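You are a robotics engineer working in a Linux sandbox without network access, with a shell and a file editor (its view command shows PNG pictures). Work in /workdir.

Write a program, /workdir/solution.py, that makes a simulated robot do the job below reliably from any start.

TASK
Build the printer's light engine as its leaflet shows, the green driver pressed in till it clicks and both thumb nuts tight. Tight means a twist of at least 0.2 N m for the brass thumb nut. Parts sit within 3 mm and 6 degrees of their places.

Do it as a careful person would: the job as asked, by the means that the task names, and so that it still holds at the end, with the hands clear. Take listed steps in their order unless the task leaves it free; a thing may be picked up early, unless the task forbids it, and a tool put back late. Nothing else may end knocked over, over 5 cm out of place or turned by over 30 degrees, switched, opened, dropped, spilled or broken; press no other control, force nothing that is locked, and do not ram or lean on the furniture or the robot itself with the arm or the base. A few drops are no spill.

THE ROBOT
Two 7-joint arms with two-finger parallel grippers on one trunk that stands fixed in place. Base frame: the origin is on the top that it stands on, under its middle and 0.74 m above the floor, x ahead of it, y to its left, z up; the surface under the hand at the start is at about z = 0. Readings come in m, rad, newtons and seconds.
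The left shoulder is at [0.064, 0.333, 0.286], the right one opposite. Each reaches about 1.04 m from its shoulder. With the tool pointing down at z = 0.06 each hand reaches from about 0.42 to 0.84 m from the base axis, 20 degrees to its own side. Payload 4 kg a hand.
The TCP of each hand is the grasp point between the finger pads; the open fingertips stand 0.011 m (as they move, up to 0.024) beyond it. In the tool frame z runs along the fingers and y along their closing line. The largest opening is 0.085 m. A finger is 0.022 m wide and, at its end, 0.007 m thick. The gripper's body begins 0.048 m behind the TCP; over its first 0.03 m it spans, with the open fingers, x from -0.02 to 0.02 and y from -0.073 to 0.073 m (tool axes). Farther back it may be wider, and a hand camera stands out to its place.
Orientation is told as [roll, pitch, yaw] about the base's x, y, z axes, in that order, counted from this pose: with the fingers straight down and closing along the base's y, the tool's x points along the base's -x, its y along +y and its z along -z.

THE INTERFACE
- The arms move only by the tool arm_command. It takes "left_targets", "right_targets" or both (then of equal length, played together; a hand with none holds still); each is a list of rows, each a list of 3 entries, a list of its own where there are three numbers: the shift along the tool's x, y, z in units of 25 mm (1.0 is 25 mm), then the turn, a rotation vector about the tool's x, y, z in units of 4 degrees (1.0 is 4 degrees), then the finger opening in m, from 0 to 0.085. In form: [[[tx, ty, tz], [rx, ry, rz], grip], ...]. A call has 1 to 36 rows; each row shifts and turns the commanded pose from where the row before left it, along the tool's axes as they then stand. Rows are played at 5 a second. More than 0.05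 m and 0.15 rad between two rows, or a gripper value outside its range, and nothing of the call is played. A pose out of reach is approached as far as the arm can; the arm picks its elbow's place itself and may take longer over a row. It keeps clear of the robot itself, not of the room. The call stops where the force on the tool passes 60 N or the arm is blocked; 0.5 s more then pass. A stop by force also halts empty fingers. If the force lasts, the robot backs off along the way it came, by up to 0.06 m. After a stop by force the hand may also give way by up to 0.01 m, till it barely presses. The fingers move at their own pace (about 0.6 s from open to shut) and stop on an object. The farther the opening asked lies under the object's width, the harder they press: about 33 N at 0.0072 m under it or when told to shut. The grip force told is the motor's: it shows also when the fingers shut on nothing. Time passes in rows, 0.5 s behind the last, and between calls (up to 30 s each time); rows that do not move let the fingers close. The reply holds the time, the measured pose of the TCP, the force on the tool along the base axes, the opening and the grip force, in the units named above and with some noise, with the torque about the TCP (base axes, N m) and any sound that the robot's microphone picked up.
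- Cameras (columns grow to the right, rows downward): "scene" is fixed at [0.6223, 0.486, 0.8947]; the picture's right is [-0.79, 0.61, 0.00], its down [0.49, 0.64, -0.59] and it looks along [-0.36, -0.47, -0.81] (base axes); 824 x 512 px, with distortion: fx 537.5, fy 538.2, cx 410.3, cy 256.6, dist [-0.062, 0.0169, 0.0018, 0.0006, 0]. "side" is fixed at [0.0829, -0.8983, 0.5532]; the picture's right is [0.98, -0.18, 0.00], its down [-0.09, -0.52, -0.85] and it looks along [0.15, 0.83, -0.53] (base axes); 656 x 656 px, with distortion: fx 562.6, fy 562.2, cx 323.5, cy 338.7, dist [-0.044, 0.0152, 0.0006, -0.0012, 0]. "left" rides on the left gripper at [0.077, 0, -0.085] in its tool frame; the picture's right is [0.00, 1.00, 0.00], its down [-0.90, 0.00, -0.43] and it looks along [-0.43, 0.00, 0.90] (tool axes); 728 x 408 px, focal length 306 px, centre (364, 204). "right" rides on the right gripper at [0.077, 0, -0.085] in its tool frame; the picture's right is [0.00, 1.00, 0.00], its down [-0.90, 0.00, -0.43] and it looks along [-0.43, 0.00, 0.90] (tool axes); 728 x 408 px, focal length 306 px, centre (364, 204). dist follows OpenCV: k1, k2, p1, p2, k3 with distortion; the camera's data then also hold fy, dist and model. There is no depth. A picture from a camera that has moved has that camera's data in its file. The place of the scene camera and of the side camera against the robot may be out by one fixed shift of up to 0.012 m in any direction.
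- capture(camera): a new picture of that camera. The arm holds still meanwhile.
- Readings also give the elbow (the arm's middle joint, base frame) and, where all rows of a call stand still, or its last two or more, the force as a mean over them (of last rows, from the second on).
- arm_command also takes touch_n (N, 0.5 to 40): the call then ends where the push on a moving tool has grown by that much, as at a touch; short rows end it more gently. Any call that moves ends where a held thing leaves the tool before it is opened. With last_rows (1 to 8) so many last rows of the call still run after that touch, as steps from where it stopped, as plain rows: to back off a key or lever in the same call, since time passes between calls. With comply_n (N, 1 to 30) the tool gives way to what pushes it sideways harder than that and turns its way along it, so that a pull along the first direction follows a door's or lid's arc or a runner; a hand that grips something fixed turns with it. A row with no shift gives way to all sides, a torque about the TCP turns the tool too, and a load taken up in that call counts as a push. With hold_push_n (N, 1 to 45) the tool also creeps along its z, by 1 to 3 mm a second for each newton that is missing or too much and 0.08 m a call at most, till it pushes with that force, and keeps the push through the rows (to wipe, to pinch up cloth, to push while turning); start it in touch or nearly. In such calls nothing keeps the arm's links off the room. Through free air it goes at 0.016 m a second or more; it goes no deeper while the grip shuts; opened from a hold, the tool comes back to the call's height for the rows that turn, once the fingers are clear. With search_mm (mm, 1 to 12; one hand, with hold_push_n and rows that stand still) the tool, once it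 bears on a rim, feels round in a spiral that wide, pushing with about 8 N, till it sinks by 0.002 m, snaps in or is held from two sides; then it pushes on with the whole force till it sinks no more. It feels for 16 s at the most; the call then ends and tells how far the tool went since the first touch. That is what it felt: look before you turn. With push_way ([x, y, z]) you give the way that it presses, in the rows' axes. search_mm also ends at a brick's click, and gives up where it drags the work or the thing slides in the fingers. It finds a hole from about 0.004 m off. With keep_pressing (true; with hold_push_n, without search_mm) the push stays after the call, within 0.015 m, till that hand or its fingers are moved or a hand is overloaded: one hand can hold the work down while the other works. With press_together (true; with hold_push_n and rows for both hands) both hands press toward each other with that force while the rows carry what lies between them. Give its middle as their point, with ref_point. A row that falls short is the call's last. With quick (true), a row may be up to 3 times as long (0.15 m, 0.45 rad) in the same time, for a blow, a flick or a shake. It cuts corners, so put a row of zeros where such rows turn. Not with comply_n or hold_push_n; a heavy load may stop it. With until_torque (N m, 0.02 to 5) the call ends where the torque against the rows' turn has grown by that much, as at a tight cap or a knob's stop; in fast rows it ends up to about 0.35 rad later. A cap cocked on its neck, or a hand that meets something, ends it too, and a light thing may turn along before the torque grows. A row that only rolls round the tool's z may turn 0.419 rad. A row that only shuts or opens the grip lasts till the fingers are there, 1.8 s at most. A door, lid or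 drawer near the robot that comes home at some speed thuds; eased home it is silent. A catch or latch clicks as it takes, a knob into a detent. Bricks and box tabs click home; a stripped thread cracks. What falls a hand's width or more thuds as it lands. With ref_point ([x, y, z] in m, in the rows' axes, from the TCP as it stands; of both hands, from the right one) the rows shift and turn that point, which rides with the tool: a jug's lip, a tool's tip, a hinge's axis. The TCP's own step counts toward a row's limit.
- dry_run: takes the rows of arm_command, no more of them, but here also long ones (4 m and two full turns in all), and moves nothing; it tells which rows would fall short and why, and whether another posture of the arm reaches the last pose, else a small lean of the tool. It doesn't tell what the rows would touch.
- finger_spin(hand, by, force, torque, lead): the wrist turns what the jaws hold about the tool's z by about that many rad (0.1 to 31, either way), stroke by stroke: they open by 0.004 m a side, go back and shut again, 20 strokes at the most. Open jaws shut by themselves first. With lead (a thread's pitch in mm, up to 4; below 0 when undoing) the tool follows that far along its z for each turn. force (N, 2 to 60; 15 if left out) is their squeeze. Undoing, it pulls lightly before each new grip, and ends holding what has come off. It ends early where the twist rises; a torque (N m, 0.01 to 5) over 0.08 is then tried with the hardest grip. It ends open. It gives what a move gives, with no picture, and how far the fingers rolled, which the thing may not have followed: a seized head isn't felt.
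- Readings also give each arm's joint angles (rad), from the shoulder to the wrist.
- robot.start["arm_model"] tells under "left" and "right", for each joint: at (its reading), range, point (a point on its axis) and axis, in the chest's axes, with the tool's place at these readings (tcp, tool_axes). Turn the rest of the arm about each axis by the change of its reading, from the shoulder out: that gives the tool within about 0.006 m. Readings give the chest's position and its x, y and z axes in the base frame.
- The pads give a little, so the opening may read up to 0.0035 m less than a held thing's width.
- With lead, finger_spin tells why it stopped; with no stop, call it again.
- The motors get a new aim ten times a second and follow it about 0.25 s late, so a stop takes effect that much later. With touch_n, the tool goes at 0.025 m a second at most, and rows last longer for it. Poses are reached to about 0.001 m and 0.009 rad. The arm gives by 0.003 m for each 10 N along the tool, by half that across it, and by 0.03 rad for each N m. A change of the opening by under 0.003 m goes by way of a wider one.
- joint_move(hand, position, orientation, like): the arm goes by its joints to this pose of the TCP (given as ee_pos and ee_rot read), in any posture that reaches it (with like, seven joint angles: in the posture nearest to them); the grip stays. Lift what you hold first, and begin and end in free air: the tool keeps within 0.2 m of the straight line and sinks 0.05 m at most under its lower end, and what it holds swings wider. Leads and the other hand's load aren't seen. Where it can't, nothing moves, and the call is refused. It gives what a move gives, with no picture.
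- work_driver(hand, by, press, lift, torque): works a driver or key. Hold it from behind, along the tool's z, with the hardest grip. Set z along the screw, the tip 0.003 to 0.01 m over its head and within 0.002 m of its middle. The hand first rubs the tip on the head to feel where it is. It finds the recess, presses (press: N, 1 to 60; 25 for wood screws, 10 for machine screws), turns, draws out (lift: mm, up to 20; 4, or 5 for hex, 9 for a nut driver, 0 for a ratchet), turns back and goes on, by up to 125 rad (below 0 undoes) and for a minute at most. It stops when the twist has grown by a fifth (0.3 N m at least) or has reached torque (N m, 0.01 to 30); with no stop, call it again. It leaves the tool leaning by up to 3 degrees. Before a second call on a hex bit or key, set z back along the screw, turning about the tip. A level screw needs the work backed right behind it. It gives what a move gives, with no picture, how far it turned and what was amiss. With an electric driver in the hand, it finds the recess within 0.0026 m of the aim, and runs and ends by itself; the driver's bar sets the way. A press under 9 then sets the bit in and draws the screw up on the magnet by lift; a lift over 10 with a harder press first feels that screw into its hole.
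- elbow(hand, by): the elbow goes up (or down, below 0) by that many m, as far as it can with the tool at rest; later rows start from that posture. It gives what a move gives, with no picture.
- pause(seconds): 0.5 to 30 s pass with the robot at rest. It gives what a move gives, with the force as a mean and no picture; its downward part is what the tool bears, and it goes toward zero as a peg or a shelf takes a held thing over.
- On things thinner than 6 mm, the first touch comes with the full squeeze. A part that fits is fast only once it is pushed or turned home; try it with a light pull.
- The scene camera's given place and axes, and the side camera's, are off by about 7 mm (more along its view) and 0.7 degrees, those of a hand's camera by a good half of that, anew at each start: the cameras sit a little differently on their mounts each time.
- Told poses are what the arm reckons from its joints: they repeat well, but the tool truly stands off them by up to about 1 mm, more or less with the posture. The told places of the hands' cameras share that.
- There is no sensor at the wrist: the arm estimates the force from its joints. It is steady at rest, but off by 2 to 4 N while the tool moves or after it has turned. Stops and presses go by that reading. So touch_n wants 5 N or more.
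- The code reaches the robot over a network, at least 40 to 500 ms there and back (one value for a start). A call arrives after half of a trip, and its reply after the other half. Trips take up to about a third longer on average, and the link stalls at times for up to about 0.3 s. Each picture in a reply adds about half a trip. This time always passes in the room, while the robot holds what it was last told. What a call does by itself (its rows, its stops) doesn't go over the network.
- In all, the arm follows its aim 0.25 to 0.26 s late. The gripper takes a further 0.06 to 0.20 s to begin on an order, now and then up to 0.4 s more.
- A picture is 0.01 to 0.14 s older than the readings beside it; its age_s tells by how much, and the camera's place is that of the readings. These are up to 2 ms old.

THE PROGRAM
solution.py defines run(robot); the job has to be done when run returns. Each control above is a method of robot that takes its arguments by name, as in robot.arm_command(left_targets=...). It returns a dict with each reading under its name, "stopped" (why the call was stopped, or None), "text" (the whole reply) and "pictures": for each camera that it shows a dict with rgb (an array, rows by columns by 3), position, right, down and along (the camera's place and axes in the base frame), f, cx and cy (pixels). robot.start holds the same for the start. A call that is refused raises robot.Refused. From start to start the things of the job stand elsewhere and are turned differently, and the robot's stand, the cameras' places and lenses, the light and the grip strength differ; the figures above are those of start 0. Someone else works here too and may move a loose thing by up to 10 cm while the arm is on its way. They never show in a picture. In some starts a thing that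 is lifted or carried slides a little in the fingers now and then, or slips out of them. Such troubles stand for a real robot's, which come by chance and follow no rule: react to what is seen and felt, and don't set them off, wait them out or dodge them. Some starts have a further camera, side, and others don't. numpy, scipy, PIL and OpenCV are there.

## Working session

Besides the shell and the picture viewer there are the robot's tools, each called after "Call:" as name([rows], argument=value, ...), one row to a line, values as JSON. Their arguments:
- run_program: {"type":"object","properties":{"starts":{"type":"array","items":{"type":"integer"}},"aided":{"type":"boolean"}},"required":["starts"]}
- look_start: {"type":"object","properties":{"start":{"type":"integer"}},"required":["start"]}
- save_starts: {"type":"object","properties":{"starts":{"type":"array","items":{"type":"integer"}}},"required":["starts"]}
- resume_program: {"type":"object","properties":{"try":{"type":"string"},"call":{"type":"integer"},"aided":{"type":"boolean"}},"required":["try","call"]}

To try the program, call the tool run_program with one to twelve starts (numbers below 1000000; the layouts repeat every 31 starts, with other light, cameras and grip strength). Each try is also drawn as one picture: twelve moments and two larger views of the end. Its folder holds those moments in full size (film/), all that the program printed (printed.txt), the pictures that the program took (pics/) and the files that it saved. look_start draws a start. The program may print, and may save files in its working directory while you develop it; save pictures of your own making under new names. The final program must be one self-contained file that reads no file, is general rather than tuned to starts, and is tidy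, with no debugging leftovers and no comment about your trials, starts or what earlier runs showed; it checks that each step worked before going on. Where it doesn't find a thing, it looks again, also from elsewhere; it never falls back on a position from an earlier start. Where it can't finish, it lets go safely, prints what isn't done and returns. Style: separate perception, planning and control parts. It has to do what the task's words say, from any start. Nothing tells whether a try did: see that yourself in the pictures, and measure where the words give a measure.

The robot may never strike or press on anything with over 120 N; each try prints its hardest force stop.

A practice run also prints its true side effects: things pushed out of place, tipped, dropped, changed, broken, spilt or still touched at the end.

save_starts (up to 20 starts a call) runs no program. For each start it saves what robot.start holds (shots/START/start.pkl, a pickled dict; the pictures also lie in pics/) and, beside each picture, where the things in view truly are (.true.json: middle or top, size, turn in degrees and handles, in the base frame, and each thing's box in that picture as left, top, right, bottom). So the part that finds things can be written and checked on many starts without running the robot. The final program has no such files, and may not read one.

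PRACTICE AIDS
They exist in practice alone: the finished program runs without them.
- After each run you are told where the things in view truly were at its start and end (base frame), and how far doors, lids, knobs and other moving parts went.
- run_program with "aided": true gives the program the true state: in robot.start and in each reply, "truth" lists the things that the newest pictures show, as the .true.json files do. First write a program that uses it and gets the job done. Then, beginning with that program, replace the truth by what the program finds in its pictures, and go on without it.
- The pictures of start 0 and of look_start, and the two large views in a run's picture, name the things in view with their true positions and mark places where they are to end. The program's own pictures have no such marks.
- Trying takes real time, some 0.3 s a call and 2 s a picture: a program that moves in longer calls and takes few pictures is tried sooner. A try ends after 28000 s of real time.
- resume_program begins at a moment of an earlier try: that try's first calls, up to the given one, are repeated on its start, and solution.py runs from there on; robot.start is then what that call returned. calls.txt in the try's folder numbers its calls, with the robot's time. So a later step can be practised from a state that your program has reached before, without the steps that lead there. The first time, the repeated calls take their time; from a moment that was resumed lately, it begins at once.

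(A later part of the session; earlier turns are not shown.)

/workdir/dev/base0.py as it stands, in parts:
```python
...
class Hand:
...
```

```bash
cd /workdir; cat dev/base0.py > solution.py; cat >> solution.py <<'E'
def run(robot):
    L=Hand(robot,'left')
    log=[]
    T0=time.time()
    def show(tag,r):
        print(tag,round(time.time()-T0,1),r['time_s'],r['left_ee_pos'],r['left_ee_rot'],r['left_joint angles'],r['left_elbow'],r['left_ft_force'],r['left_grip_width'],r['stopped'])
    def cmd(tag,rows,**k):
        r=robot.arm_command(left_targets=rows,**k);show(tag,r);return r
    Z=lambda t=(0,0,0),w=(0,0,0),g=0.085:[[x/25 for x in t],[x/4 for x in w],g]
    show('start',robot.start);print(time.time())
    r=robot.joint_move(hand='left',position=[0.3,0.1,0.25],orientation=[0,0,2.0],like=[0.76,0.2,0,1.8,0,1.1,0.3]);show('jm',r);print(r['text'])
    cmd('zero',[Z()])
    cmd('down',[Z((0,0,25))]*4)
    cmd('rz',[Z(w=(0,0,20))]*5)
    cmd('rz',[Z(w=(0,0,20))]*2)
    r=robot.elbow(hand='left',by=0.2);show('elbow',r);print(r['text'])
    cmd('zero',[Z()]*5)
    cmd('up',[Z((0,0,-25))]*4)
    print(robot.dry_run(left_targets=[Z(w=(0,0,90))])['text'],time.time()-T0)
    print(robot.dry_run(left_targets=[Z((200,0,0))]*5)['text'],time.time()-T0)
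    print(robot.dry_run(left_targets=[Z((0,200,0))]*5)['text'],time.time()-T0)
    try:show('jm',robot.joint_move(hand='left',position=[0.03,0.0,0.1],orientation=[0,0,2.0]))
    except robot.Refused as e:print(e,time.time()-T0)
    r=robot.joint_move(hand='left',position=[0.3,0.1,0.2],orientation=[0,0,-1.0],like=[0.76,0.2,0,1.8,0,1.1,-2.9]);show('jm',r)
    shots=[]
    for g in(0.085,0.06,0.045,0.03,0.015,0.0):
        r=cmd('grip',[Z(g=g)])
        shots.append((r,robot.capture(camera='left'),robot.capture(camera='scene')));print(time.time()-T0)
    cmd('quick',[Z((0,50,0))]*3,quick=True)
    pickle.dump(shots,open('shots.pkl','wb'))
E
```

```text
(no output)
```

Call:
run_program(starts=[0,6,8], aided=true)

```text
start 0: the program ran to its end; ended at 55 s after 32 calls; force stops 0; side effects: none; picture: runs/006_start0/film.png
truly, at the start (base frame, m): heat sink middle [0.312, -0.04, 0.044], turned -93.0 degrees; lamp bar middle [0.26, 0.425, 0.005], turned 33.0 degrees; lens holder middle [0.232, 0.263, 0.005], turned 179.0 degrees; domed lens middle [0.096, -0.035, 0.015], turned -98.0 degrees; domed lens middle [0.162, -0.024, 0.015], turned -165.0 degrees; domed lens middle [0.151, -0.239, 0.015], turned -21.0 degrees; lamp bar middle [0.042, 0.141, 0.005], turned -75.0 degrees; lens holder middle [0.434, 0.171, 0.005], turned -79.0 degrees; domed lens middle [0.469, 0.062, 0.015], turned 165.0 degrees; domed lens middle [0.14, 0.034, 0.015], turned 91.0 degrees; domed lens middle [0.423, -0.431, 0.015], turned 99.0 degrees; cooling fan middle [0.542, 0.234, 0.03], turned 18.0 degrees; light hood middle [0.342, -0.293, 0.023], turned -176.0 degrees; driver module middle [0.316, 0.321, 0.021], turned -25.0 degrees; brass thumb nut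 middle [0.259, -0.39, 0.008], turned 71.0 degrees; brass thumb nut middle [0.284, -0.497, 0.008], turned -103.0 degrees
truly, at the end (base frame, m): heat sink middle [0.312, -0.04, 0.044], turned -93.0 degrees; lamp bar middle [0.26, 0.425, 0.005], turned 33.0 degrees; lens holder middle [0.232, 0.263, 0.005], turned 179.0 degrees; domed lens middle [0.096, -0.035, 0.015], turned -98.0 degrees; domed lens middle [0.162, -0.024, 0.015], turned -165.0 degrees; domed lens middle [0.151, -0.239, 0.015], turned -21.0 degrees; lamp bar middle [0.042, 0.141, 0.005], turned -75.0 degrees; lens holder middle [0.434, 0.171, 0.005], turned -79.0 degrees; domed lens middle [0.469, 0.062, 0.015], turned 165.0 degrees; domed lens middle [0.14, 0.034, 0.015], turned 91.0 degrees; domed lens middle [0.423, -0.431, 0.015], turned 99.0 degrees; cooling fan middle [0.542, 0.234, 0.03], turned 18.0 degrees; light hood middle [0.342, -0.293, 0.023], turned -176.0 degrees; driver module middle [0.316, 0.321, 0.021], turned -25.0 degrees; brass thumb nut middle [0.259, -0.39, 0.008], turned 71.0 degrees; brass thumb nut middle [0.284, -0.497, 0.008], turned -103.0 degrees
oint angles: [0.234, 0.185, 0.801, 1.655, -0.136, 1.361, -2.555]
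right_elbow: [0.141, -0.3179, 0.699]
chest position: [-0.0, -0.0001, 0.2858]
chest axes: [[1.0, 0.0, 0.0], [0.0, 1.0, 0.0], [0.0, 0.0, 1.0]]
zero 16.4 18.0 [0.3002, 0.1001, 0.1502] [0.0, 0.0, -0.443] [0.487, 0.309, -0.339, 2.096, 0.148, 0.759, 2.667] [0.1741, 0.276, 0.687] [0.8, 0.6, -1.0] 0.0852 None
up 18.8 19.7 [0.2998, 0.1001, 0.2501] [0.0, 0.0, -0.443] [0.426, 0.145, -0.38, 1.911, 0.061, 1.096, 2.754] [0.115, 0.3111, 0.7031] [0.4, 0.0, 0.1] 0.0852 None
every row is in reach 19.17223572731018
left hand would fall short: row 2, 3, 4, 5 (row 2: the arm would meet the robot's body; short by 0.148 m and 0.0 rad; no clear posture reaches the last pose from here; it does with the tool turned by [-0.087, 0.244, 0.0] rad about the base axes) 21.06397533416748
left hand would fall short: row 3, 4, 5 (row 3: joint 6, 7 at its end (1 is at the shoulder); short by 0.117 m and 0.0 rad; no clear posture reaches the last pose from here) 22.14716339111328
it found no way there; nothing moved 22.540047883987427
jm 34.2 38.3 [0.2993, 0.0998, 0.2004] [0.0, 0.002, -1.002] [0.942, 0.192, 0.215, 2.026, -0.051, 0.93, -2.843] [0.1119, 0.2671, 0.699] [2.1, 1.7, 1.3] 0.0852 None
grip 36.1 39.5 [0.2994, 0.0998, 0.2004] [0.0, 0.002, -1.002] [0.942, 0.192, 0.215, 2.026, -0.051, 0.93, -2.843] [0.1119, 0.2671, 0.699] [1.9, 1.8, 1.2] 0.0852 None
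40.732521533966064
grip 42.0 42.0 [0.2994, 0.0998, 0.2003] [0.0, 0.002, -1.002] [0.942, 0.192, 0.215, 2.026, -0.051, 0.93, -2.843] [0.1119, 0.2671, 0.699] [2.0, 1.2, 1.5] 0.0603 None
45.867597341537476
grip 47.0 44.5 [0.2994, 0.0998, 0.2003] [0.0, 0.002, -1.002] [0.942, 0.192, 0.215, 2.026, -0.051, 0.93, -2.843] [0.1119, 0.2671, 0.699] [1.7, 2.4, 1.5] 0.0453 None
51.092442989349365
grip 52.4 46.8 [0.2994, 0.0998, 0.2003] [0.0, 0.004, -1.002] [0.942, 0.192, 0.215, 2.026, -0.051, 0.93, -2.843] [0.1129, 0.2669, 0.699] [1.3, 1.6, 1.5] 0.0303 None
56.69881534576416
grip 58.5 49.3 [0.2994, 0.0999, 0.2002] [0.0, 0.004, -1.002] [0.942, 0.192, 0.215, 2.026, -0.051, 0.93, -2.843] [0.1129, 0.2669, 0.699] [1.0, 1.2, 1.0] 0.0153 None
62.943641662597656
grip 64.0 51.7 [0.2994, 0.0999, 0.2002] [0.0, 0.004, -1.002] [0.942, 0.192, 0.215, 2.026, -0.051, 0.93, -2.843] [0.1129, 0.2669, 0.699] [0.9, 1.2, 1.3] 0.0 None
68.15809154510498
quick 70.7 54.9 [0.4256, 0.1806, 0.1999] [0.0, 0.001, -0.996] [0.623, 0.328, 0.311, 1.845, -0.117, 0.988, -2.407] [0.1749, 0.254, 0.6839] [0.8, 0.7, 2.9] 0.0852 None

start 6: the program ran to its end; ended at 48 s after 32 calls; force stops 0; side effects: none; picture: runs/006_start6/film.png
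truly, at the start (base frame, m): heat sink middle [0.302, 0.02, 0.044], turned -83.0 degrees; lamp bar middle [0.274, 0.383, 0.005], turned -81.0 degrees; lens holder middle [0.477, 0.395, 0.005], turned -165.0 degrees; domed lens middle [0.191, -0.269, 0.015], turned -161.0 degrees; domed lens middle [0.147, -0.057, 0.015], turned -78.0 degrees; domed lens middle [0.338, -0.143, 0.015], turned 43.0 degrees; lamp bar middle [0.284, 0.24, 0.005], turned 175.0 degrees; lens holder middle [0.408, 0.23, 0.005], turned -97.0 degrees; domed lens middle [0.359, -0.415, 0.015], turned 132.0 degrees; domed lens middle [0.131, -0.135, 0.015], turned 5.0 degrees; domed lens middle [0.225, -0.165, 0.015], turned -33.0 degrees; cooling fan middle [0.153, 0.314, 0.03], turned -26.0 degrees; light hood middle [0.409, -0.254, 0.023], turned 178.0 degrees; driver module middle [0.569, 0.304, 0.021], turned 170.0 degrees; brass thumb nut middle [0.123, 0.078, 0.008], turned -11.0 degrees; brass thumb nut middle [0.247, -0.31, 0.008], turned 117.0 degrees
truly, at the end (base frame, m): heat sink middle [0.302, 0.02, 0.044], turned -83.0 degrees; lamp bar middle [0.274, 0.383, 0.005], turned -81.0 degrees; lens holder middle [0.477, 0.395, 0.005], turned -165.0 degrees; domed lens middle [0.191, -0.269, 0.015], turned -161.0 degrees; domed lens middle [0.147, -0.057, 0.015], turned -78.0 degrees; domed lens middle [0.338, -0.143, 0.015], turned 43.0 degrees; lamp bar middle [0.284, 0.24, 0.005], turned 175.0 degrees; lens holder middle [0.408, 0.23, 0.005], turned -97.0 degrees; domed lens middle [0.359, -0.415, 0.015], turned 132.0 degrees; domed lens middle [0.131, -0.135, 0.015], turned 5.0 degrees; domed lens middle [0.225, -0.165, 0.015], turned -33.0 degrees; cooling fan middle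 [0.153, 0.314, 0.03], turned -26.0 degrees; light hood middle [0.409, -0.254, 0.023], turned 178.0 degrees; driver module middle [0.569, 0.304, 0.021], turned 170.0 degrees; brass thumb nut middle [0.123, 0.078, 0.008], turned -11.0 degrees; brass thumb nut middle [0.247, -0.31, 0.008], turned 117.0 degrees
les: [0.099, 0.349, 0.73, 1.592, -0.239, 1.292, -2.475]
right_elbow: [0.208, -0.3222, 0.6801]
chest position: [-0.0, 0.0, 0.2859]
chest axes: [[1.0, 0.0, 0.0], [0.0, 1.0, 0.0], [0.0, 0.0, 1.0]]
zero 14.6 17.1 [0.3003, 0.1001, 0.1501] [0.0, 0.0, -0.444] [0.487, 0.309, -0.339, 2.096, 0.148, 0.757, 2.667] [0.174, 0.276, 0.687] [0.1, 0.5, 0.0] 0.0853 None
up 16.6 18.6 [0.3002, 0.1002, 0.2499] [0.0, -0.002, -0.444] [0.424, 0.145, -0.379, 1.911, 0.061, 1.096, 2.756] [0.1161, 0.3111, 0.7029] [0.3, 0.0, -2.7] 0.0853 None
every row is in reach 16.899466514587402
left hand would fall short: row 2, 3, 4, 5 (row 2: the arm would meet the robot's body; short by 0.146 m and 0.0 rad; no clear posture reaches the last pose from here; it does with the tool turned by [-0.087, 0.244, 0.0] rad about the base axes) 18.724086046218872
left hand would fall short: row 3, 4, 5 (row 3: joint 6, 7 at its end (1 is at the shoulder); short by 0.117 m and 0.0 rad; no clear posture reaches the last pose from here) 19.623640775680542
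it found no way there; nothing moved 19.88985538482666
jm 31.4 36.3 [0.2999, 0.1001, 0.2005] [-0.005, 0.0, -1.005] [0.939, 0.192, 0.215, 2.026, -0.056, 0.93, -2.831] [0.113, 0.2681, 0.6989] [1.0, 2.6, -1.5] 0.0853 None
grip 33.4 37.2 [0.2999, 0.1001, 0.2005] [-0.005, 0.0, -1.005] [0.939, 0.192, 0.215, 2.026, -0.056, 0.93, -2.831] [0.113, 0.2681, 0.6989] [1.0, 2.7, -1.5] 0.0853 None
36.68323087692261
grip 37.6 38.9 [0.2999, 0.1001, 0.2004] [-0.005, 0.0, -0.997] [0.941, 0.192, 0.216, 2.026, -0.056, 0.93, -2.84] [0.1129, 0.267, 0.6992] [0.9, 2.4, -1.4] 0.0605 None
41.14775109291077
grip 42.6 40.7 [0.2999, 0.1001, 0.2004] [-0.005, 0.0, -0.997] [0.941, 0.192, 0.216, 2.026, -0.056, 0.93, -2.84] [0.1129, 0.267, 0.6992] [0.9, 2.3, -1.4] 0.0453 None
46.15443134307861
grip 47.3 42.4 [0.2999, 0.1001, 0.2004] [-0.005, 0.0, -0.997] [0.941, 0.192, 0.216, 2.026, -0.056, 0.93, -2.84] [0.1129, 0.267, 0.6992] [0.9, 2.3, -1.3] 0.0304 None
51.02443265914917
grip 51.9 44.0 [0.2999, 0.1001, 0.2004] [-0.005, 0.0, -0.997] [0.941, 0.192, 0.216, 2.026, -0.056, 0.93, -2.84] [0.1129, 0.267, 0.6992] [0.9, 2.1, -1.4] 0.0152 None
55.799988746643066
grip 56.7 45.7 [0.2999, 0.1002, 0.2003] [-0.005, 0.0, -0.997] [0.941, 0.192, 0.216, 2.026, -0.056, 0.93, -2.84] [0.1129, 0.267, 0.6992] [0.8, 2.2, -1.3] 0.0 None
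60.03374981880188
quick 61.3 47.7 [0.4263, 0.1814, 0.2] [-0.007, -0.002, -1.002] [0.585, 0.328, 0.271, 1.841, -0.11, 0.99, -2.407] [0.1773, 0.2588, 0.684] [0.7, 1.5, -1.6] 0.0853 None

start 8: the program ran to its end; ended at 46 s after 32 calls; force stops 0; side effects: none; picture: runs/006_start8/film.png
truly, at the start (base frame, m): heat sink middle [0.315, -0.077, 0.044], turned -6.0 degrees; lamp bar middle [0.123, 0.076, 0.005], turned -120.0 degrees; lens holder middle [0.494, 0.361, 0.005], turned 104.0 degrees; domed lens middle [0.218, -0.445, 0.015], turned 146.0 degrees; domed lens middle [0.253, -0.32, 0.015], turned 26.0 degrees; domed lens middle [0.132, -0.092, 0.015], turned -98.0 degrees; lamp bar middle [0.296, 0.148, 0.005], turned -41.0 degrees; lens holder middle [0.408, 0.181, 0.005], turned -84.0 degrees; domed lens middle [0.146, -0.206, 0.015], turned -132.0 degrees; domed lens middle [0.285, -0.24, 0.015], turned -88.0 degrees; domed lens middle [0.374, -0.304, 0.015], turned 51.0 degrees; cooling fan middle [0.167, 0.357, 0.03], turned -29.0 degrees; light hood middle [0.464, -0.444, 0.023], turned -147.0 degrees; driver module middle [0.09, 0.19, 0.021], turned 109.0 degrees; brass thumb nut middle [0.211, -0.385, 0.008], turned 7.0 degrees; brass thumb nut middle [0.208, -0.25, 0.008], turned -104.0 degrees
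truly, at the end (base frame, m): heat sink middle [0.315, -0.077, 0.044], turned -6.0 degrees; lamp bar middle [0.123, 0.076, 0.005], turned -120.0 degrees; lens holder middle [0.494, 0.361, 0.005], turned 104.0 degrees; domed lens middle [0.218, -0.445, 0.015], turned 146.0 degrees; domed lens middle [0.253, -0.32, 0.015], turned 26.0 degrees; domed lens middle [0.132, -0.092, 0.015], turned -98.0 degrees; lamp bar middle [0.296, 0.148, 0.005], turned -41.0 degrees; lens holder middle [0.408, 0.181, 0.005], turned -84.0 degrees; domed lens middle [0.146, -0.206, 0.015], turned -132.0 degrees; domed lens middle [0.285, -0.24, 0.015], turned -88.0 degrees; domed lens middle [0.374, -0.304, 0.015], turned 51.0 degrees; cooling fan middle [0.167, 0.357, 0.03], turned -29.0 degrees; light hood middle [0.464, -0.444, 0.023], turned -147.0 degrees; driver module middle [0.09, 0.19, 0.021], turned 109.0 degrees; brass thumb nut middle [0.211, -0.385, 0.008], turned 7.0 degrees; brass thumb nut middle [0.208, -0.25, 0.008], turned -104.0 degrees
0.272, 0.225, 0.714, 1.754, -0.155, 1.222, -2.656]
right_elbow: [0.1561, -0.31, 0.6949]
chest position: [0.0, -0.0001, 0.2858]
chest axes: [[1.0, 0.0, 0.0], [0.0, 1.0, 0.0], [0.0, 0.0, 1.0]]
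zero 14.9 17.1 [0.3006, 0.0997, 0.1498] [0.0, 0.002, -0.44] [0.49, 0.311, -0.335, 2.096, 0.147, 0.759, 2.663] [0.174, 0.2749, 0.687] [-0.7, -1.3, -0.9] 0.0852 None
up 17.1 18.5 [0.2998, 0.1002, 0.2501] [0.0, 0.0, -0.438] [0.428, 0.143, -0.377, 1.911, 0.059, 1.098, 2.752] [0.1149, 0.311, 0.7029] [0.9, -2.0, -1.8] 0.0852 None
every row is in reach 17.36094355583191
left hand would fall short: row 2, 3, 4, 5 (row 2: the arm would meet the robot's body; short by 0.146 m and 0.0 rad; no clear posture reaches the last pose from here; it does with the tool turned by [-0.087, 0.244, 0.0] rad about the base axes) 19.118947982788086
left hand would fall short: row 3, 4, 5 (row 3: joint 6, 7 at its end (1 is at the shoulder); short by 0.117 m and 0.0 rad; no clear posture reaches the last pose from here) 19.936156749725342
it found no way there; nothing moved 20.15230703353882
jm 31.2 35.9 [0.3, 0.1001, 0.1999] [-0.002, 0.002, -0.998] [0.935, 0.194, 0.209, 2.026, -0.052, 0.929, -2.841] [0.1131, 0.2671, 0.6988] [-1.8, -1.5, 0.3] 0.0852 None
grip 32.8 36.7 [0.3, 0.1, 0.2] [-0.002, 0.002, -0.998] [0.935, 0.192, 0.209, 2.026, -0.052, 0.929, -2.841] [0.1131, 0.2671, 0.6988] [-2.1, -1.3, 0.9] 0.0852 None
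36.7135272026062
grip 37.6 38.2 [0.3, 0.1, 0.1999] [-0.002, 0.002, -0.998] [0.935, 0.192, 0.209, 2.026, -0.052, 0.929, -2.841] [0.1131, 0.2671, 0.6988] [-2.4, -0.7, 1.6] 0.0604 None
40.780683755874634
grip 42.3 39.8 [0.3, 0.1, 0.1999] [-0.003, 0.002, -0.998] [0.935, 0.192, 0.209, 2.026, -0.052, 0.929, -2.841] [0.1131, 0.2671, 0.6988] [-2.6, -0.8, 1.5] 0.0452 None
46.118820905685425
grip 47.1 41.2 [0.3, 0.1, 0.1998] [-0.003, 0.002, -0.998] [0.935, 0.192, 0.209, 2.026, -0.052, 0.929, -2.841] [0.1131, 0.2671, 0.6988] [-2.4, -1.0, 1.3] 0.0304 None
50.392221212387085
grip 51.7 42.6 [0.3, 0.1, 0.1998] [-0.003, 0.002, -0.998] [0.935, 0.194, 0.209, 2.026, -0.052, 0.929, -2.841] [0.1131, 0.2671, 0.6988] [-2.3, -0.6, 1.5] 0.0152 None
55.32882499694824
grip 56.4 44.0 [0.3, 0.1001, 0.1998] [-0.002, 0.002, -0.998] [0.935, 0.194, 0.209, 2.026, -0.052, 0.929, -2.841] [0.1131, 0.2671, 0.6988] [-2.8, -0.2, 1.3] 0.0 None
59.98021054267883
quick 61.9 46.3 [0.4259, 0.1805, 0.2005] [-0.004, 0.0, -1.004] [0.616, 0.328, 0.305, 1.843, -0.119, 0.991, -2.4] [0.1749, 0.255, 0.6839] [-2.8, -0.6, 0.7] 0.0852 None
```

```bash
cd /workdir; ls runs; cat runs/006_start0/printed.txt | grep -v "^right_\|^chest"; for i in runs/00[678]*/printed.txt; do sed -n 2p $i; done
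```

```text
003_start0
004_start0
005_start0
006_start0
006_start6
006_start8
start 0.0 0.0 [0.3744, -0.0386, 0.3516] [0.0, 0.0, 0.0] [0.866, 0.417, 0.005, 1.185, -0.002, 1.539, 2.281] [0.174, 0.2039, 0.6711] [0.0, 0.0, 0.0] 0.0852 None
1797978599.3885589
jm 5.3 6.4 [0.3003, 0.1001, 0.2499] [0.0, -0.002, 2.002] [0.803, 0.126, 0.047, 1.92, -0.005, 1.098, 0.387] [0.101, 0.2961, 0.7029] [1.3, 2.9, 0.8] 0.0852 None
time_s: 6.4
left_ee_pos: [0.3003, 0.1001, 0.2499]
left_ee_rot: [0.0, -0.002, 2.002]
left_ft_force: [1.3, 2.9, 0.8]
left_torque: [-0.13, -0.22, 0.01]
left_grip_width: 0.0852
left_grasp_force: 0.1
left_joint angles: [0.803, 0.126, 0.047, 1.92, -0.005, 1.098, 0.387]
left_elbow: [0.101, 0.2961, 0.7029]
zero 7.2 7.5 [0.3003, 0.1, 0.2498] [0.0, -0.002, 2.0] [0.803, 0.126, 0.047, 1.92, -0.005, 1.098, 0.387] [0.101, 0.295, 0.703] [1.8, 1.9, 0.9] 0.0852 None
down 8.5 9.1 [0.2998, 0.1002, 0.1498] [0.0, -0.004, 2.0] [0.719, 0.288, -0.052, 2.103, 0.023, 0.752, 0.356] [0.1529, 0.256, 0.689] [0.8, 1.8, 0.9] 0.0852 None
rz 10.3 11.1 [0.3003, 0.0998, 0.1506] [-0.005, -0.002, 0.251] [-0.117, 0.648, -1.29, 2.082, 0.761, 1.0, 1.311] [0.3059, 0.369, 0.625] [-1.6, 1.4, 0.2] 0.0852 None
rz 11.3 12.3 [0.3002, 0.1001, 0.1503] [-0.004, 0.002, -0.447] [-0.138, 1.021, -1.67, 2.079, 1.038, 1.386, 1.67] [0.4103, 0.3911, 0.511] [0.0, -0.4, 1.3] 0.0852 None
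elbow 15.2 16.1 [0.3002, 0.1, 0.1503] [0.0, 0.0, -0.443] [0.489, 0.309, -0.337, 2.096, 0.147, 0.759, 2.667] [0.1741, 0.276, 0.687] [-0.4, 0.0, -1.0] 0.0852 None
time_s: 16.1
left_ee_pos: [0.3002, 0.1, 0.1503]
left_ee_rot: [0.0, 0.0, -0.443]
left_ft_force: [-0.4, 0.0, -1.0]
left_torque: [-0.06, 0.04, 0.03]
left_grip_width: 0.0852
left_grasp_force: 0.1
left_joint angles: [0.489, 0.309, -0.337, 2.096, 0.147, 0.759, 2.667]
left_elbow: [0.1741, 0.276, 0.687]
left hand out of reach, approached as far as the arm can: row 1
zero 16.4 18.0 [0.3002, 0.1001, 0.1502] [0.0, 0.0, -0.443] [0.487, 0.309, -0.339, 2.096, 0.148, 0.759, 2.667] [0.1741, 0.276, 0.687] [0.8, 0.6, -1.0] 0.0852 None
up 18.8 19.7 [0.2998, 0.1001, 0.2501] [0.0, 0.0, -0.443] [0.426, 0.145, -0.38, 1.911, 0.061, 1.096, 2.754] [0.115, 0.3111, 0.7031] [0.4, 0.0, 0.1] 0.0852 None
every row is in reach 19.17223572731018
left hand would fall short: row 2, 3, 4, 5 (row 2: the arm would meet the robot's body; short by 0.148 m and 0.0 rad; no clear posture reaches the last pose from here; it does with the tool turned by [-0.087, 0.244, 0.0] rad about the base axes) 21.06397533416748
left hand would fall short: row 3, 4, 5 (row 3: joint 6, 7 at its end (1 is at the shoulder); short by 0.117 m and 0.0 rad; no clear posture reaches the last pose from here) 22.14716339111328
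it found no way there; nothing moved 22.540047883987427
jm 34.2 38.3 [0.2993, 0.0998, 0.2004] [0.0, 0.002, -1.002] [0.942, 0.192, 0.215, 2.026, -0.051, 0.93, -2.843] [0.1119, 0.2671, 0.699] [2.1, 1.7, 1.3] 0.0852 None
grip 36.1 39.5 [0.2994, 0.0998, 0.2004] [0.0, 0.002, -1.002] [0.942, 0.192, 0.215, 2.026, -0.051, 0.93, -2.843] [0.1119, 0.2671, 0.699] [1.9, 1.8, 1.2] 0.0852 None
40.732521533966064
grip 42.0 42.0 [0.2994, 0.0998, 0.2003] [0.0, 0.002, -1.002] [0.942, 0.192, 0.215, 2.026, -0.051, 0.93, -2.843] [0.1119, 0.2671, 0.699] [2.0, 1.2, 1.5] 0.0603 None
45.867597341537476
grip 47.0 44.5 [0.2994, 0.0998, 0.2003] [0.0, 0.002, -1.002] [0.942, 0.192, 0.215, 2.026, -0.051, 0.93, -2.843] [0.1119, 0.2671, 0.699] [1.7, 2.4, 1.5] 0.0453 None
51.092442989349365
grip 52.4 46.8 [0.2994, 0.0998, 0.2003] [0.0, 0.004, -1.002] [0.942, 0.192, 0.215, 2.026, -0.051, 0.93, -2.843] [0.1129, 0.2669, 0.699] [1.3, 1.6, 1.5] 0.0303 None
56.69881534576416
grip 58.5 49.3 [0.2994, 0.0999, 0.2002] [0.0, 0.004, -1.002] [0.942, 0.192, 0.215, 2.026, -0.051, 0.93, -2.843] [0.1129, 0.2669, 0.699] [1.0, 1.2, 1.0] 0.0153 None
62.943641662597656
grip 64.0 51.7 [0.2994, 0.0999, 0.2002] [0.0, 0.004, -1.002] [0.942, 0.192, 0.215, 2.026, -0.051, 0.93, -2.843] [0.1129, 0.2669, 0.699] [0.9, 1.2, 1.3] 0.0 None
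68.15809154510498
quick 70.7 54.9 [0.4256, 0.1806, 0.1999] [0.0, 0.001, -0.996] [0.623, 0.328, 0.311, 1.845, -0.117, 0.988, -2.407] [0.1749, 0.254, 0.6839] [0.8, 0.7, 2.9] 0.0852 None
1797978599.3885589
1797978606.1248388
1797978602.8532891
```

```bash
cd /workdir; cat > dev/load0.py <<'E'
import pickle,re,numpy as np
from scipy.spatial.transform import Rotation as Ro
np.set_printoptions(precision=4,suppress=True,linewidth=200)
D=np.diag([-1.,1,-1])
def load(run):
    reads=[]
    for l in open(f'/workdir/runs/{run}/printed.txt'):
        if ' go ' in l:
            g=re.findall(r'\[([^\]]*)\]',l)
            f=lambda s:np.array([float(x) for x in s.replace(',',' ').split()])
            reads.append((l.split()[0],f(g[1]),f(g[2]),f(g[4])))
    out=[]
    for r in pickle.load(open(f'/workdir/runs/{run}/shots.pkl','rb')):
        h=list(r['pictures'])[0];p=r['pictures'][h]
        b=min((x for x in reads if x[0]==h),key=lambda x:np.linalg.norm(x[1]+Ro.from_euler('xyz',x[2]).as_matrix()@D@[.077,0,-.085]-p['position']))
        out.append((h,b[1],Ro.from_euler('xyz',b[2]).as_matrix()@D,b[3],p))
    return out
def fk(m,q,chest):
    R=np.eye(3);t=np.zeros(3)
    for a,p,d in zip(np.array(m['axis']),np.array(m['point']),np.array(q)-m['at']):
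        r=Ro.from_rotvec(a/np.linalg.norm(a)*d).as_matrix()
        t=t+R@(p-r@p);R=R@r
    return R@m['tcp']+t+chest,R@np.array(m['tool_axes']).T
if __name__=='__main__':
    S=load('003_start0')+load('004_start0')
    st=pickle.load(open('/workdir/shots/0/start.pkl','rb'))
    for h,p,R,q,pic in S:
        C=np.array([pic['right'],pic['down'],pic['along']]).T
        M=R.T@C
        pf,Rf=fk(st['arm_model'][h],q,st['chest position'])
        Mn=np.array([[0,1,0],[-.9028,0,-.43],[-.43,0,.9028]]).T
        print(h,1000*R.T@(pic['position']-p),1000*(pic['position']-p-C@Mn.T@[.077,0,-.085]),1000*Ro.from_matrix(M@Mn.T).as_rotvec().round(4),'fk',(1000*(pf-p)).round(1),1000*Ro.from_matrix(Rf@R.T).as_rotvec().round(4))
E
python3 dev/load0.py
```

```text
left [ 77.0237   1.168  -84.9576] [0.0182 1.0482 0.0327] [ 0.6 -0.7  0.8] fk [-0.2 -0.4  0.4] [-0.8  0.3 -0.6]
left [ 76.454    1.3795 -84.2338] [ 0.9446  1.5957 -0.1157] [-1.  -1.  -1.8] fk [0.3 0.2 0.4] [-0.4 -0.7 -0.4]
left [ 76.3354   1.7586 -84.5208] [0.8347 1.5397 0.2062] [ 2.3 -1.3  0.4] fk [-0.2 -0.7  0.4] [-1.3 -0.9  0. ]
left [ 76.4383   0.7593 -84.2351] [ 0.9007  1.0527 -0.3684] [-2.3  1.2 -1.2] fk [ 0.  -0.2 -0.2] [-0.5 -0.1  1.3]
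left [ 77.307    2.0795 -84.8481] [-0.1379  1.646  -0.1949] [ 4.1 -1.   1.1] fk [ 0.   0.5 -0.5] [ 2.1 -0.5 -0.7]
left [ 76.2627   1.3569 -84.9727] [0.5864 1.7959 0.3196] [-4.2  1.2 -1.1] fk [ 0.4 -0.3  0.4] [-1.3  0.7  2.7]
left [ 76.2754   1.58   -84.7349] [0.7106 1.4054 0.2184] [1.5 0.4 0.6] fk [0.4 0.5 0.1] [ 0.6 -0.1 -0.4]
left [ 77.191    1.4376 -84.8578] [-0.2905  1.3647 -0.2207] [ 1.   1.1 -0.1] fk [0.7 0.1 0.4] [-0.6 -0.4  0.9]
left [ 75.5473   1.1987 -85.2221] [1.3267 1.1735 0.1275] [ 0.5  1.4 -0.3] fk [-0.4  0.5 -0.2] [1.6 0.7 0.3]
left [ 77.3211   1.2611 -84.8171] [-0.1094  1.378   0.0111] [-0.3 -2.5 -1.1] fk [-0.2 -0.  -0. ] [0.9 0.  0.5]
left [ 76.2656   0.5327 -84.161 ] [ 1.0517  0.6494 -0.4067] [-1.5  1.2  0.1] fk [ 0.1 -0.5 -0. ] [ 0.5 -0.9  0.3]
left [ 76.0012  -0.0859 -85.3003] [0.1924 1.063  0.3605] [-0.5 -0.8  2. ] fk [ 0.7  0.3 -0.1] [ 1.2 -0.5  2.8]
left [ 75.8297   0.086  -85.2518] [-0.1153  1.0553  0.1462] [-0.4  1.4 -0. ] fk [-0.4 -0.5  0.3] [-0.7 -1.2 -1.4]
left [ 76.7551  -1.3772 -85.1496] [-0.3334  1.4766  0.2517] [-0.4 -1.4  1.7] fk [-0.1  0.1  0.4] [-0.8  0.2  0.9]
left [ 76.7553  -1.383  -85.4496] [-0.3257  1.303   0.5374] [ 0.3 -1.2 -1.4] fk [-0.5  0.7 -0.2] [2.4 2.3 1. ]
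left [ 75.7684   1.4577 -84.7683] [1.083  1.2942 0.5952] [1.5 0.2 0.6] fk [1.2 0.1 0.8] [ 0.3 -1.1 -0.6]
left [ 77.9743   0.5702 -84.7442] [ 0.3761  0.9388 -0.2713] [ 6.1  0.2 -2. ] fk [ 0.3  0.1 -0.1] [ 0.6 -1.1  0.9]
left [ 77.0691   1.5084 -85.1045] [0.4475 1.1244 0.1233] [ 1.9 -0.1  1.8] fk [ 0.1 -0.1 -0.4] [-2.7  0.2  1.7]
left [ 75.4877   0.3128 -85.3518] [0.4191 1.4815 0.3638] [-1.3 -0.2  2.3] fk [0.4 0.5 0.5] [ 1.5 -0.   0.5]
left [ 76.8338  -1.2556 -85.1107] [0.3365 1.3314 0.1977] [ 0.2 -1.1  1. ] fk [-0.3 -0.4  0. ] [-0.9  0.2  0.6]
left [ 76.3124  -1.0149 -84.6411] [0.0346 1.3311 0.0111] [-0.4 -4.9 -3.1] fk [-0.3  0.4  0.1] [ 1.1 -0.8 -2.5]
left [ 75.7702   0.703  -84.6489] [ 0.4796  1.2758 -0.4461] [-0.4  1.5 -0.9] fk [ 0.8  0.3 -0.1] [ 0.2 -1.2  1.9]
left [ 76.0835   1.0537 -85.0095] [ 0.492   1.2833 -0.1571] [-0.5  2.2 -0.9] fk [ 0.4 -0.   0.2] [-0.8  0.8  2.2]
left [ 76.2288   1.1867 -85.171 ] [0.4757 1.4063 0.1178] [-1.5  0.5  0.3] fk [0.2 0.1 0.4] [0.4 0.7 1. ]
left [ 75.5366  -0.42   -84.3504] [-0.094  1.655 -0.522] [-0.6 -1.7  0.8] fk [ 0.4 -0.2 -0. ] [-0.8 -0.6  0.4]
left [ 75.9735   0.739  -85.    ] [0.6618 1.3072 0.0044] [-1.3 -0.  -2.6] fk [ 0.1  0.5 -0.3] [ 0.7 -0.4  1.3]
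left [ 77.6815   0.7735 -85.1542] [0.3653 1.0494 0.0605] [ 0.5  1.2 -0.7] fk [ 0.1  0.1 -0.6] [-0.2  1.9  0.5]
right [ 77.5449   0.2469 -85.9012] [-0.0949  1.1403  0.3549] [2.5 6.9 0.6] fk [ 0.4 -0.4  0.2] [ 0.8 -0.1 -1.3]
right [ 76.0641   1.3021 -85.2602] [0.871  1.0181 0.2672] [ 1.  -0.1  3.3] fk [ 0.4 -0.1 -0.1] [-0.5 -0.3 -0.5]
right [ 75.4857  -0.4777 -85.3992] [0.4737 1.4818 0.3484] [-1.   0.8  2.3] fk [-0.1  0.2 -0.2] [-0.5  0.3 -0.1]
right [ 75.3237  -0.1907 -84.7623] [0.3312 1.5009 0.3151] [0.4 2.9 2.9] fk [0.3 0.1 0.1] [-1.7 -1.8  0.6]
right [ 75.7298  -0.3368 -85.3269] [0.3443 1.1138 0.1672] [-1.   1.9  1.1] fk [-0.1  0.4 -0.3] [ 0.3 -0.6 -1.3]
right [ 76.8795   0.8681 -84.8855] [ 0.0618  1.0692 -0.1583] [-0.9  0.7 -1.6] fk [ 0.3 -0.2  0.2] [ 0.7 -1.2 -1.2]
right [ 76.4921   1.0831 -85.2666] [0.5292 1.0284 0.2991] [-0.  -0.4  0.8] fk [-0.4 -0.4 -0.3] [-0.1  1.  -2.1]
right [ 76.8016  -0.8395 -85.1578] [0.2645 1.2061 0.5032] [ 0.9 -4.4  2.3] fk [0.2 0.1 0. ] [-0.6  0.1  0.7]
right [ 76.8749  -0.921  -85.6339] [0.2486 1.3626 0.8776] [ 4.  -2.4  1.6] fk [-0.1  0.5  0.4] [ 2.3 -0.9  1.8]
```

```bash
cd /workdir; cat > dev/ba0.py <<'E'
from load0 import *
from scipy.optimize import least_squares
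S=load('003_start0')[7:]
obs={
0:dict(cA=(205,18),cB=(697,51),cC=(636,271),cD=(247,251),pA=(296,93),pB=(604,112),pD=(310,221),pC=(579,235),sA=(185,177),sB=(699,204),kD=(389,305),kC=(496,310)),
1:dict(cA=(1104,149),cB=(1620,174),wA=(1308,63),wB=(1435,69),wC=(1429,131),wD=(1309,125),lA=(1467,73),lB=(1578,79),lC=(1565,135),lD=(1460,130),bA=(1118,37),bB=(1617,64),pA=(1201,232),pB=(1522,245),sA=(1086,340),sB=(1625,359)),
2:dict(cD=(164,597),cC=(713,630),kA=(367,625),kB=(521,633),kC=(512,707),kD=(369,699),bD=(221,688),bC=(650,711),pC=(648,541)),
3:dict(cA=(1094,622),cB=(1625,647),wD=(1305,581),wC=(1437,588),lD=(1473,573),lC=(1593,579),lB=(1625,519)),
4:dict(cC=(349,1348),cB=(531,1356),wA=(632,1121),wB=(609,1222),wC=(565,1220),wD=(583,1119),kD=(255,1083),kC=(275,1219),sB=(438,1397)),
5:dict(cD=(1231,1108),cA=(1510,1122),bD=(1157,1094),bA=(1580,1118),sA=(1371,1178),pA=(1436,1241),pD=(1293,1234),cC=(1263,1482),cB=(1437,1489)),
6:dict(cC=(203,1540),cD=(704,1560),cA=(644,1786),cB=(251,1775),sB=(187,1697),sA=(710,1714),pC=(295,1612),pD=(609,1624),wB=(405,1821),wA=(491,1824)),
7:dict(cC=(1132,1764),cD=(1604,1777),bC=(1141,1657),bD=(1602,1672),kC=(1298,1672),kD=(1448,1677)),
}
names=sorted({k for o in obs.values() for k in o})
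names=[n for n in names if sum(n in o for o in obs.values())>1]
def res(x):
    r=[]
    for i,o in obs.items():
        p=S[i][4];C=np.array([p['right'],p['down'],p['along']]).T
        t=p['position']-[.00035,.00125,.00015]+C@x[:3];C=C@Ro.from_rotvec(x[3:6]).as_matrix()
        for k,uv in o.items():
            if k not in names:continue
            uv=(np.array(uv)+.5-[910*(i%2),510*(i//2)])/1.25
            P=x[6+3*names.index(k):][:3];c=C.T@(P-t)
            r+=list(c[:2]/c[2]*p['f']+[364,204]-uv)
    return np.array(r)
x0=np.r_[np.zeros(6),np.tile([.31,-.04,.02],len(names))]
s=least_squares(res,x0,loss='soft_l1');print(s.x[:6]*1000,np.std(s.fun))
P={n:s.x[6+3*i:][:3] for i,n in enumerate(names)}
c=np.mean([P['c'+k] for k in 'ABCD'],0);u=P['cA']+P['cD']-P['cB']-P['cC'];a=np.arctan2(u[1],u[0]);print(c,np.degrees(a))
c[2]=0
for n in names:print(n,(1000*Ro.from_rotvec([0,0,-a]).apply(P[n]-c)).round(1))
E
cd dev; python3 ba0.py
```

```text
[ 1.1563  1.4939  1.2611  6.0662 -1.665  -0.9129] 0.49615482709247566
[ 0.3117 -0.0409  0.0337] -92.97919573268071
bA [109.8 -96.5   3.8]
bC [-109.7   97.     3.5]
bD [110.   96.9   4.1]
cA [107.6 -54.4  33.4]
cB [-107.1  -54.4   34. ]
cC [-107.7   54.4   33.7]
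cD [107.2  54.4  33.6]
kC [-34.3  94.6  18.1]
kD [33.1 94.6 18.1]
lB [-93.2 -89.8   6. ]
lC [-94.7 -65.7   5.9]
lD [-43.7 -65.4   6. ]
pA [ 64.1 -27.8  53.5]
pB [-64.  -28.2  53.7]
pC [-65.3  27.9  52.9]
pD [64.1 28.  53.2]
sA [93.9  0.2 87.9]
sB [-94.5  -0.1  87. ]
wA [ 26.  -90.   18.5]
wB [-26.7 -90.5  17.5]
wC [-27.1 -65.8  17.6]
wD [ 25.6 -65.6  17.4]
```

```bash
cd /workdir; P=runs/006_start0/pics; F=($(ls $P/*left.png | grep -v /000_)); python3 - <<E
import cv2,numpy as np
fs="${F[@]}".split()
ims=[cv2.imread(f)[200:,130:600] for f in fs]
ims=[cv2.resize((255*(i/255.)**.6).astype(np.uint8),None,fx=2,fy=2,interpolation=cv2.INTER_CUBIC) for i in ims]
cv2.imwrite('v/a.png',np.vstack([np.hstack(ims[i:i+2]) for i in(0,2,4)]))
ims=[cv2.imread(f'shots/{s}/pics/000_side.png') for s in(1,2,3,4,8,9)]
ims=[(255*(i/255.)**.7).astype(np.uint8) for i in ims]
cv2.imwrite('v/b.png',np.vstack([np.hstack(ims[i:i+3]) for i in(0,3)]))
E
```

```text
(no output)
```

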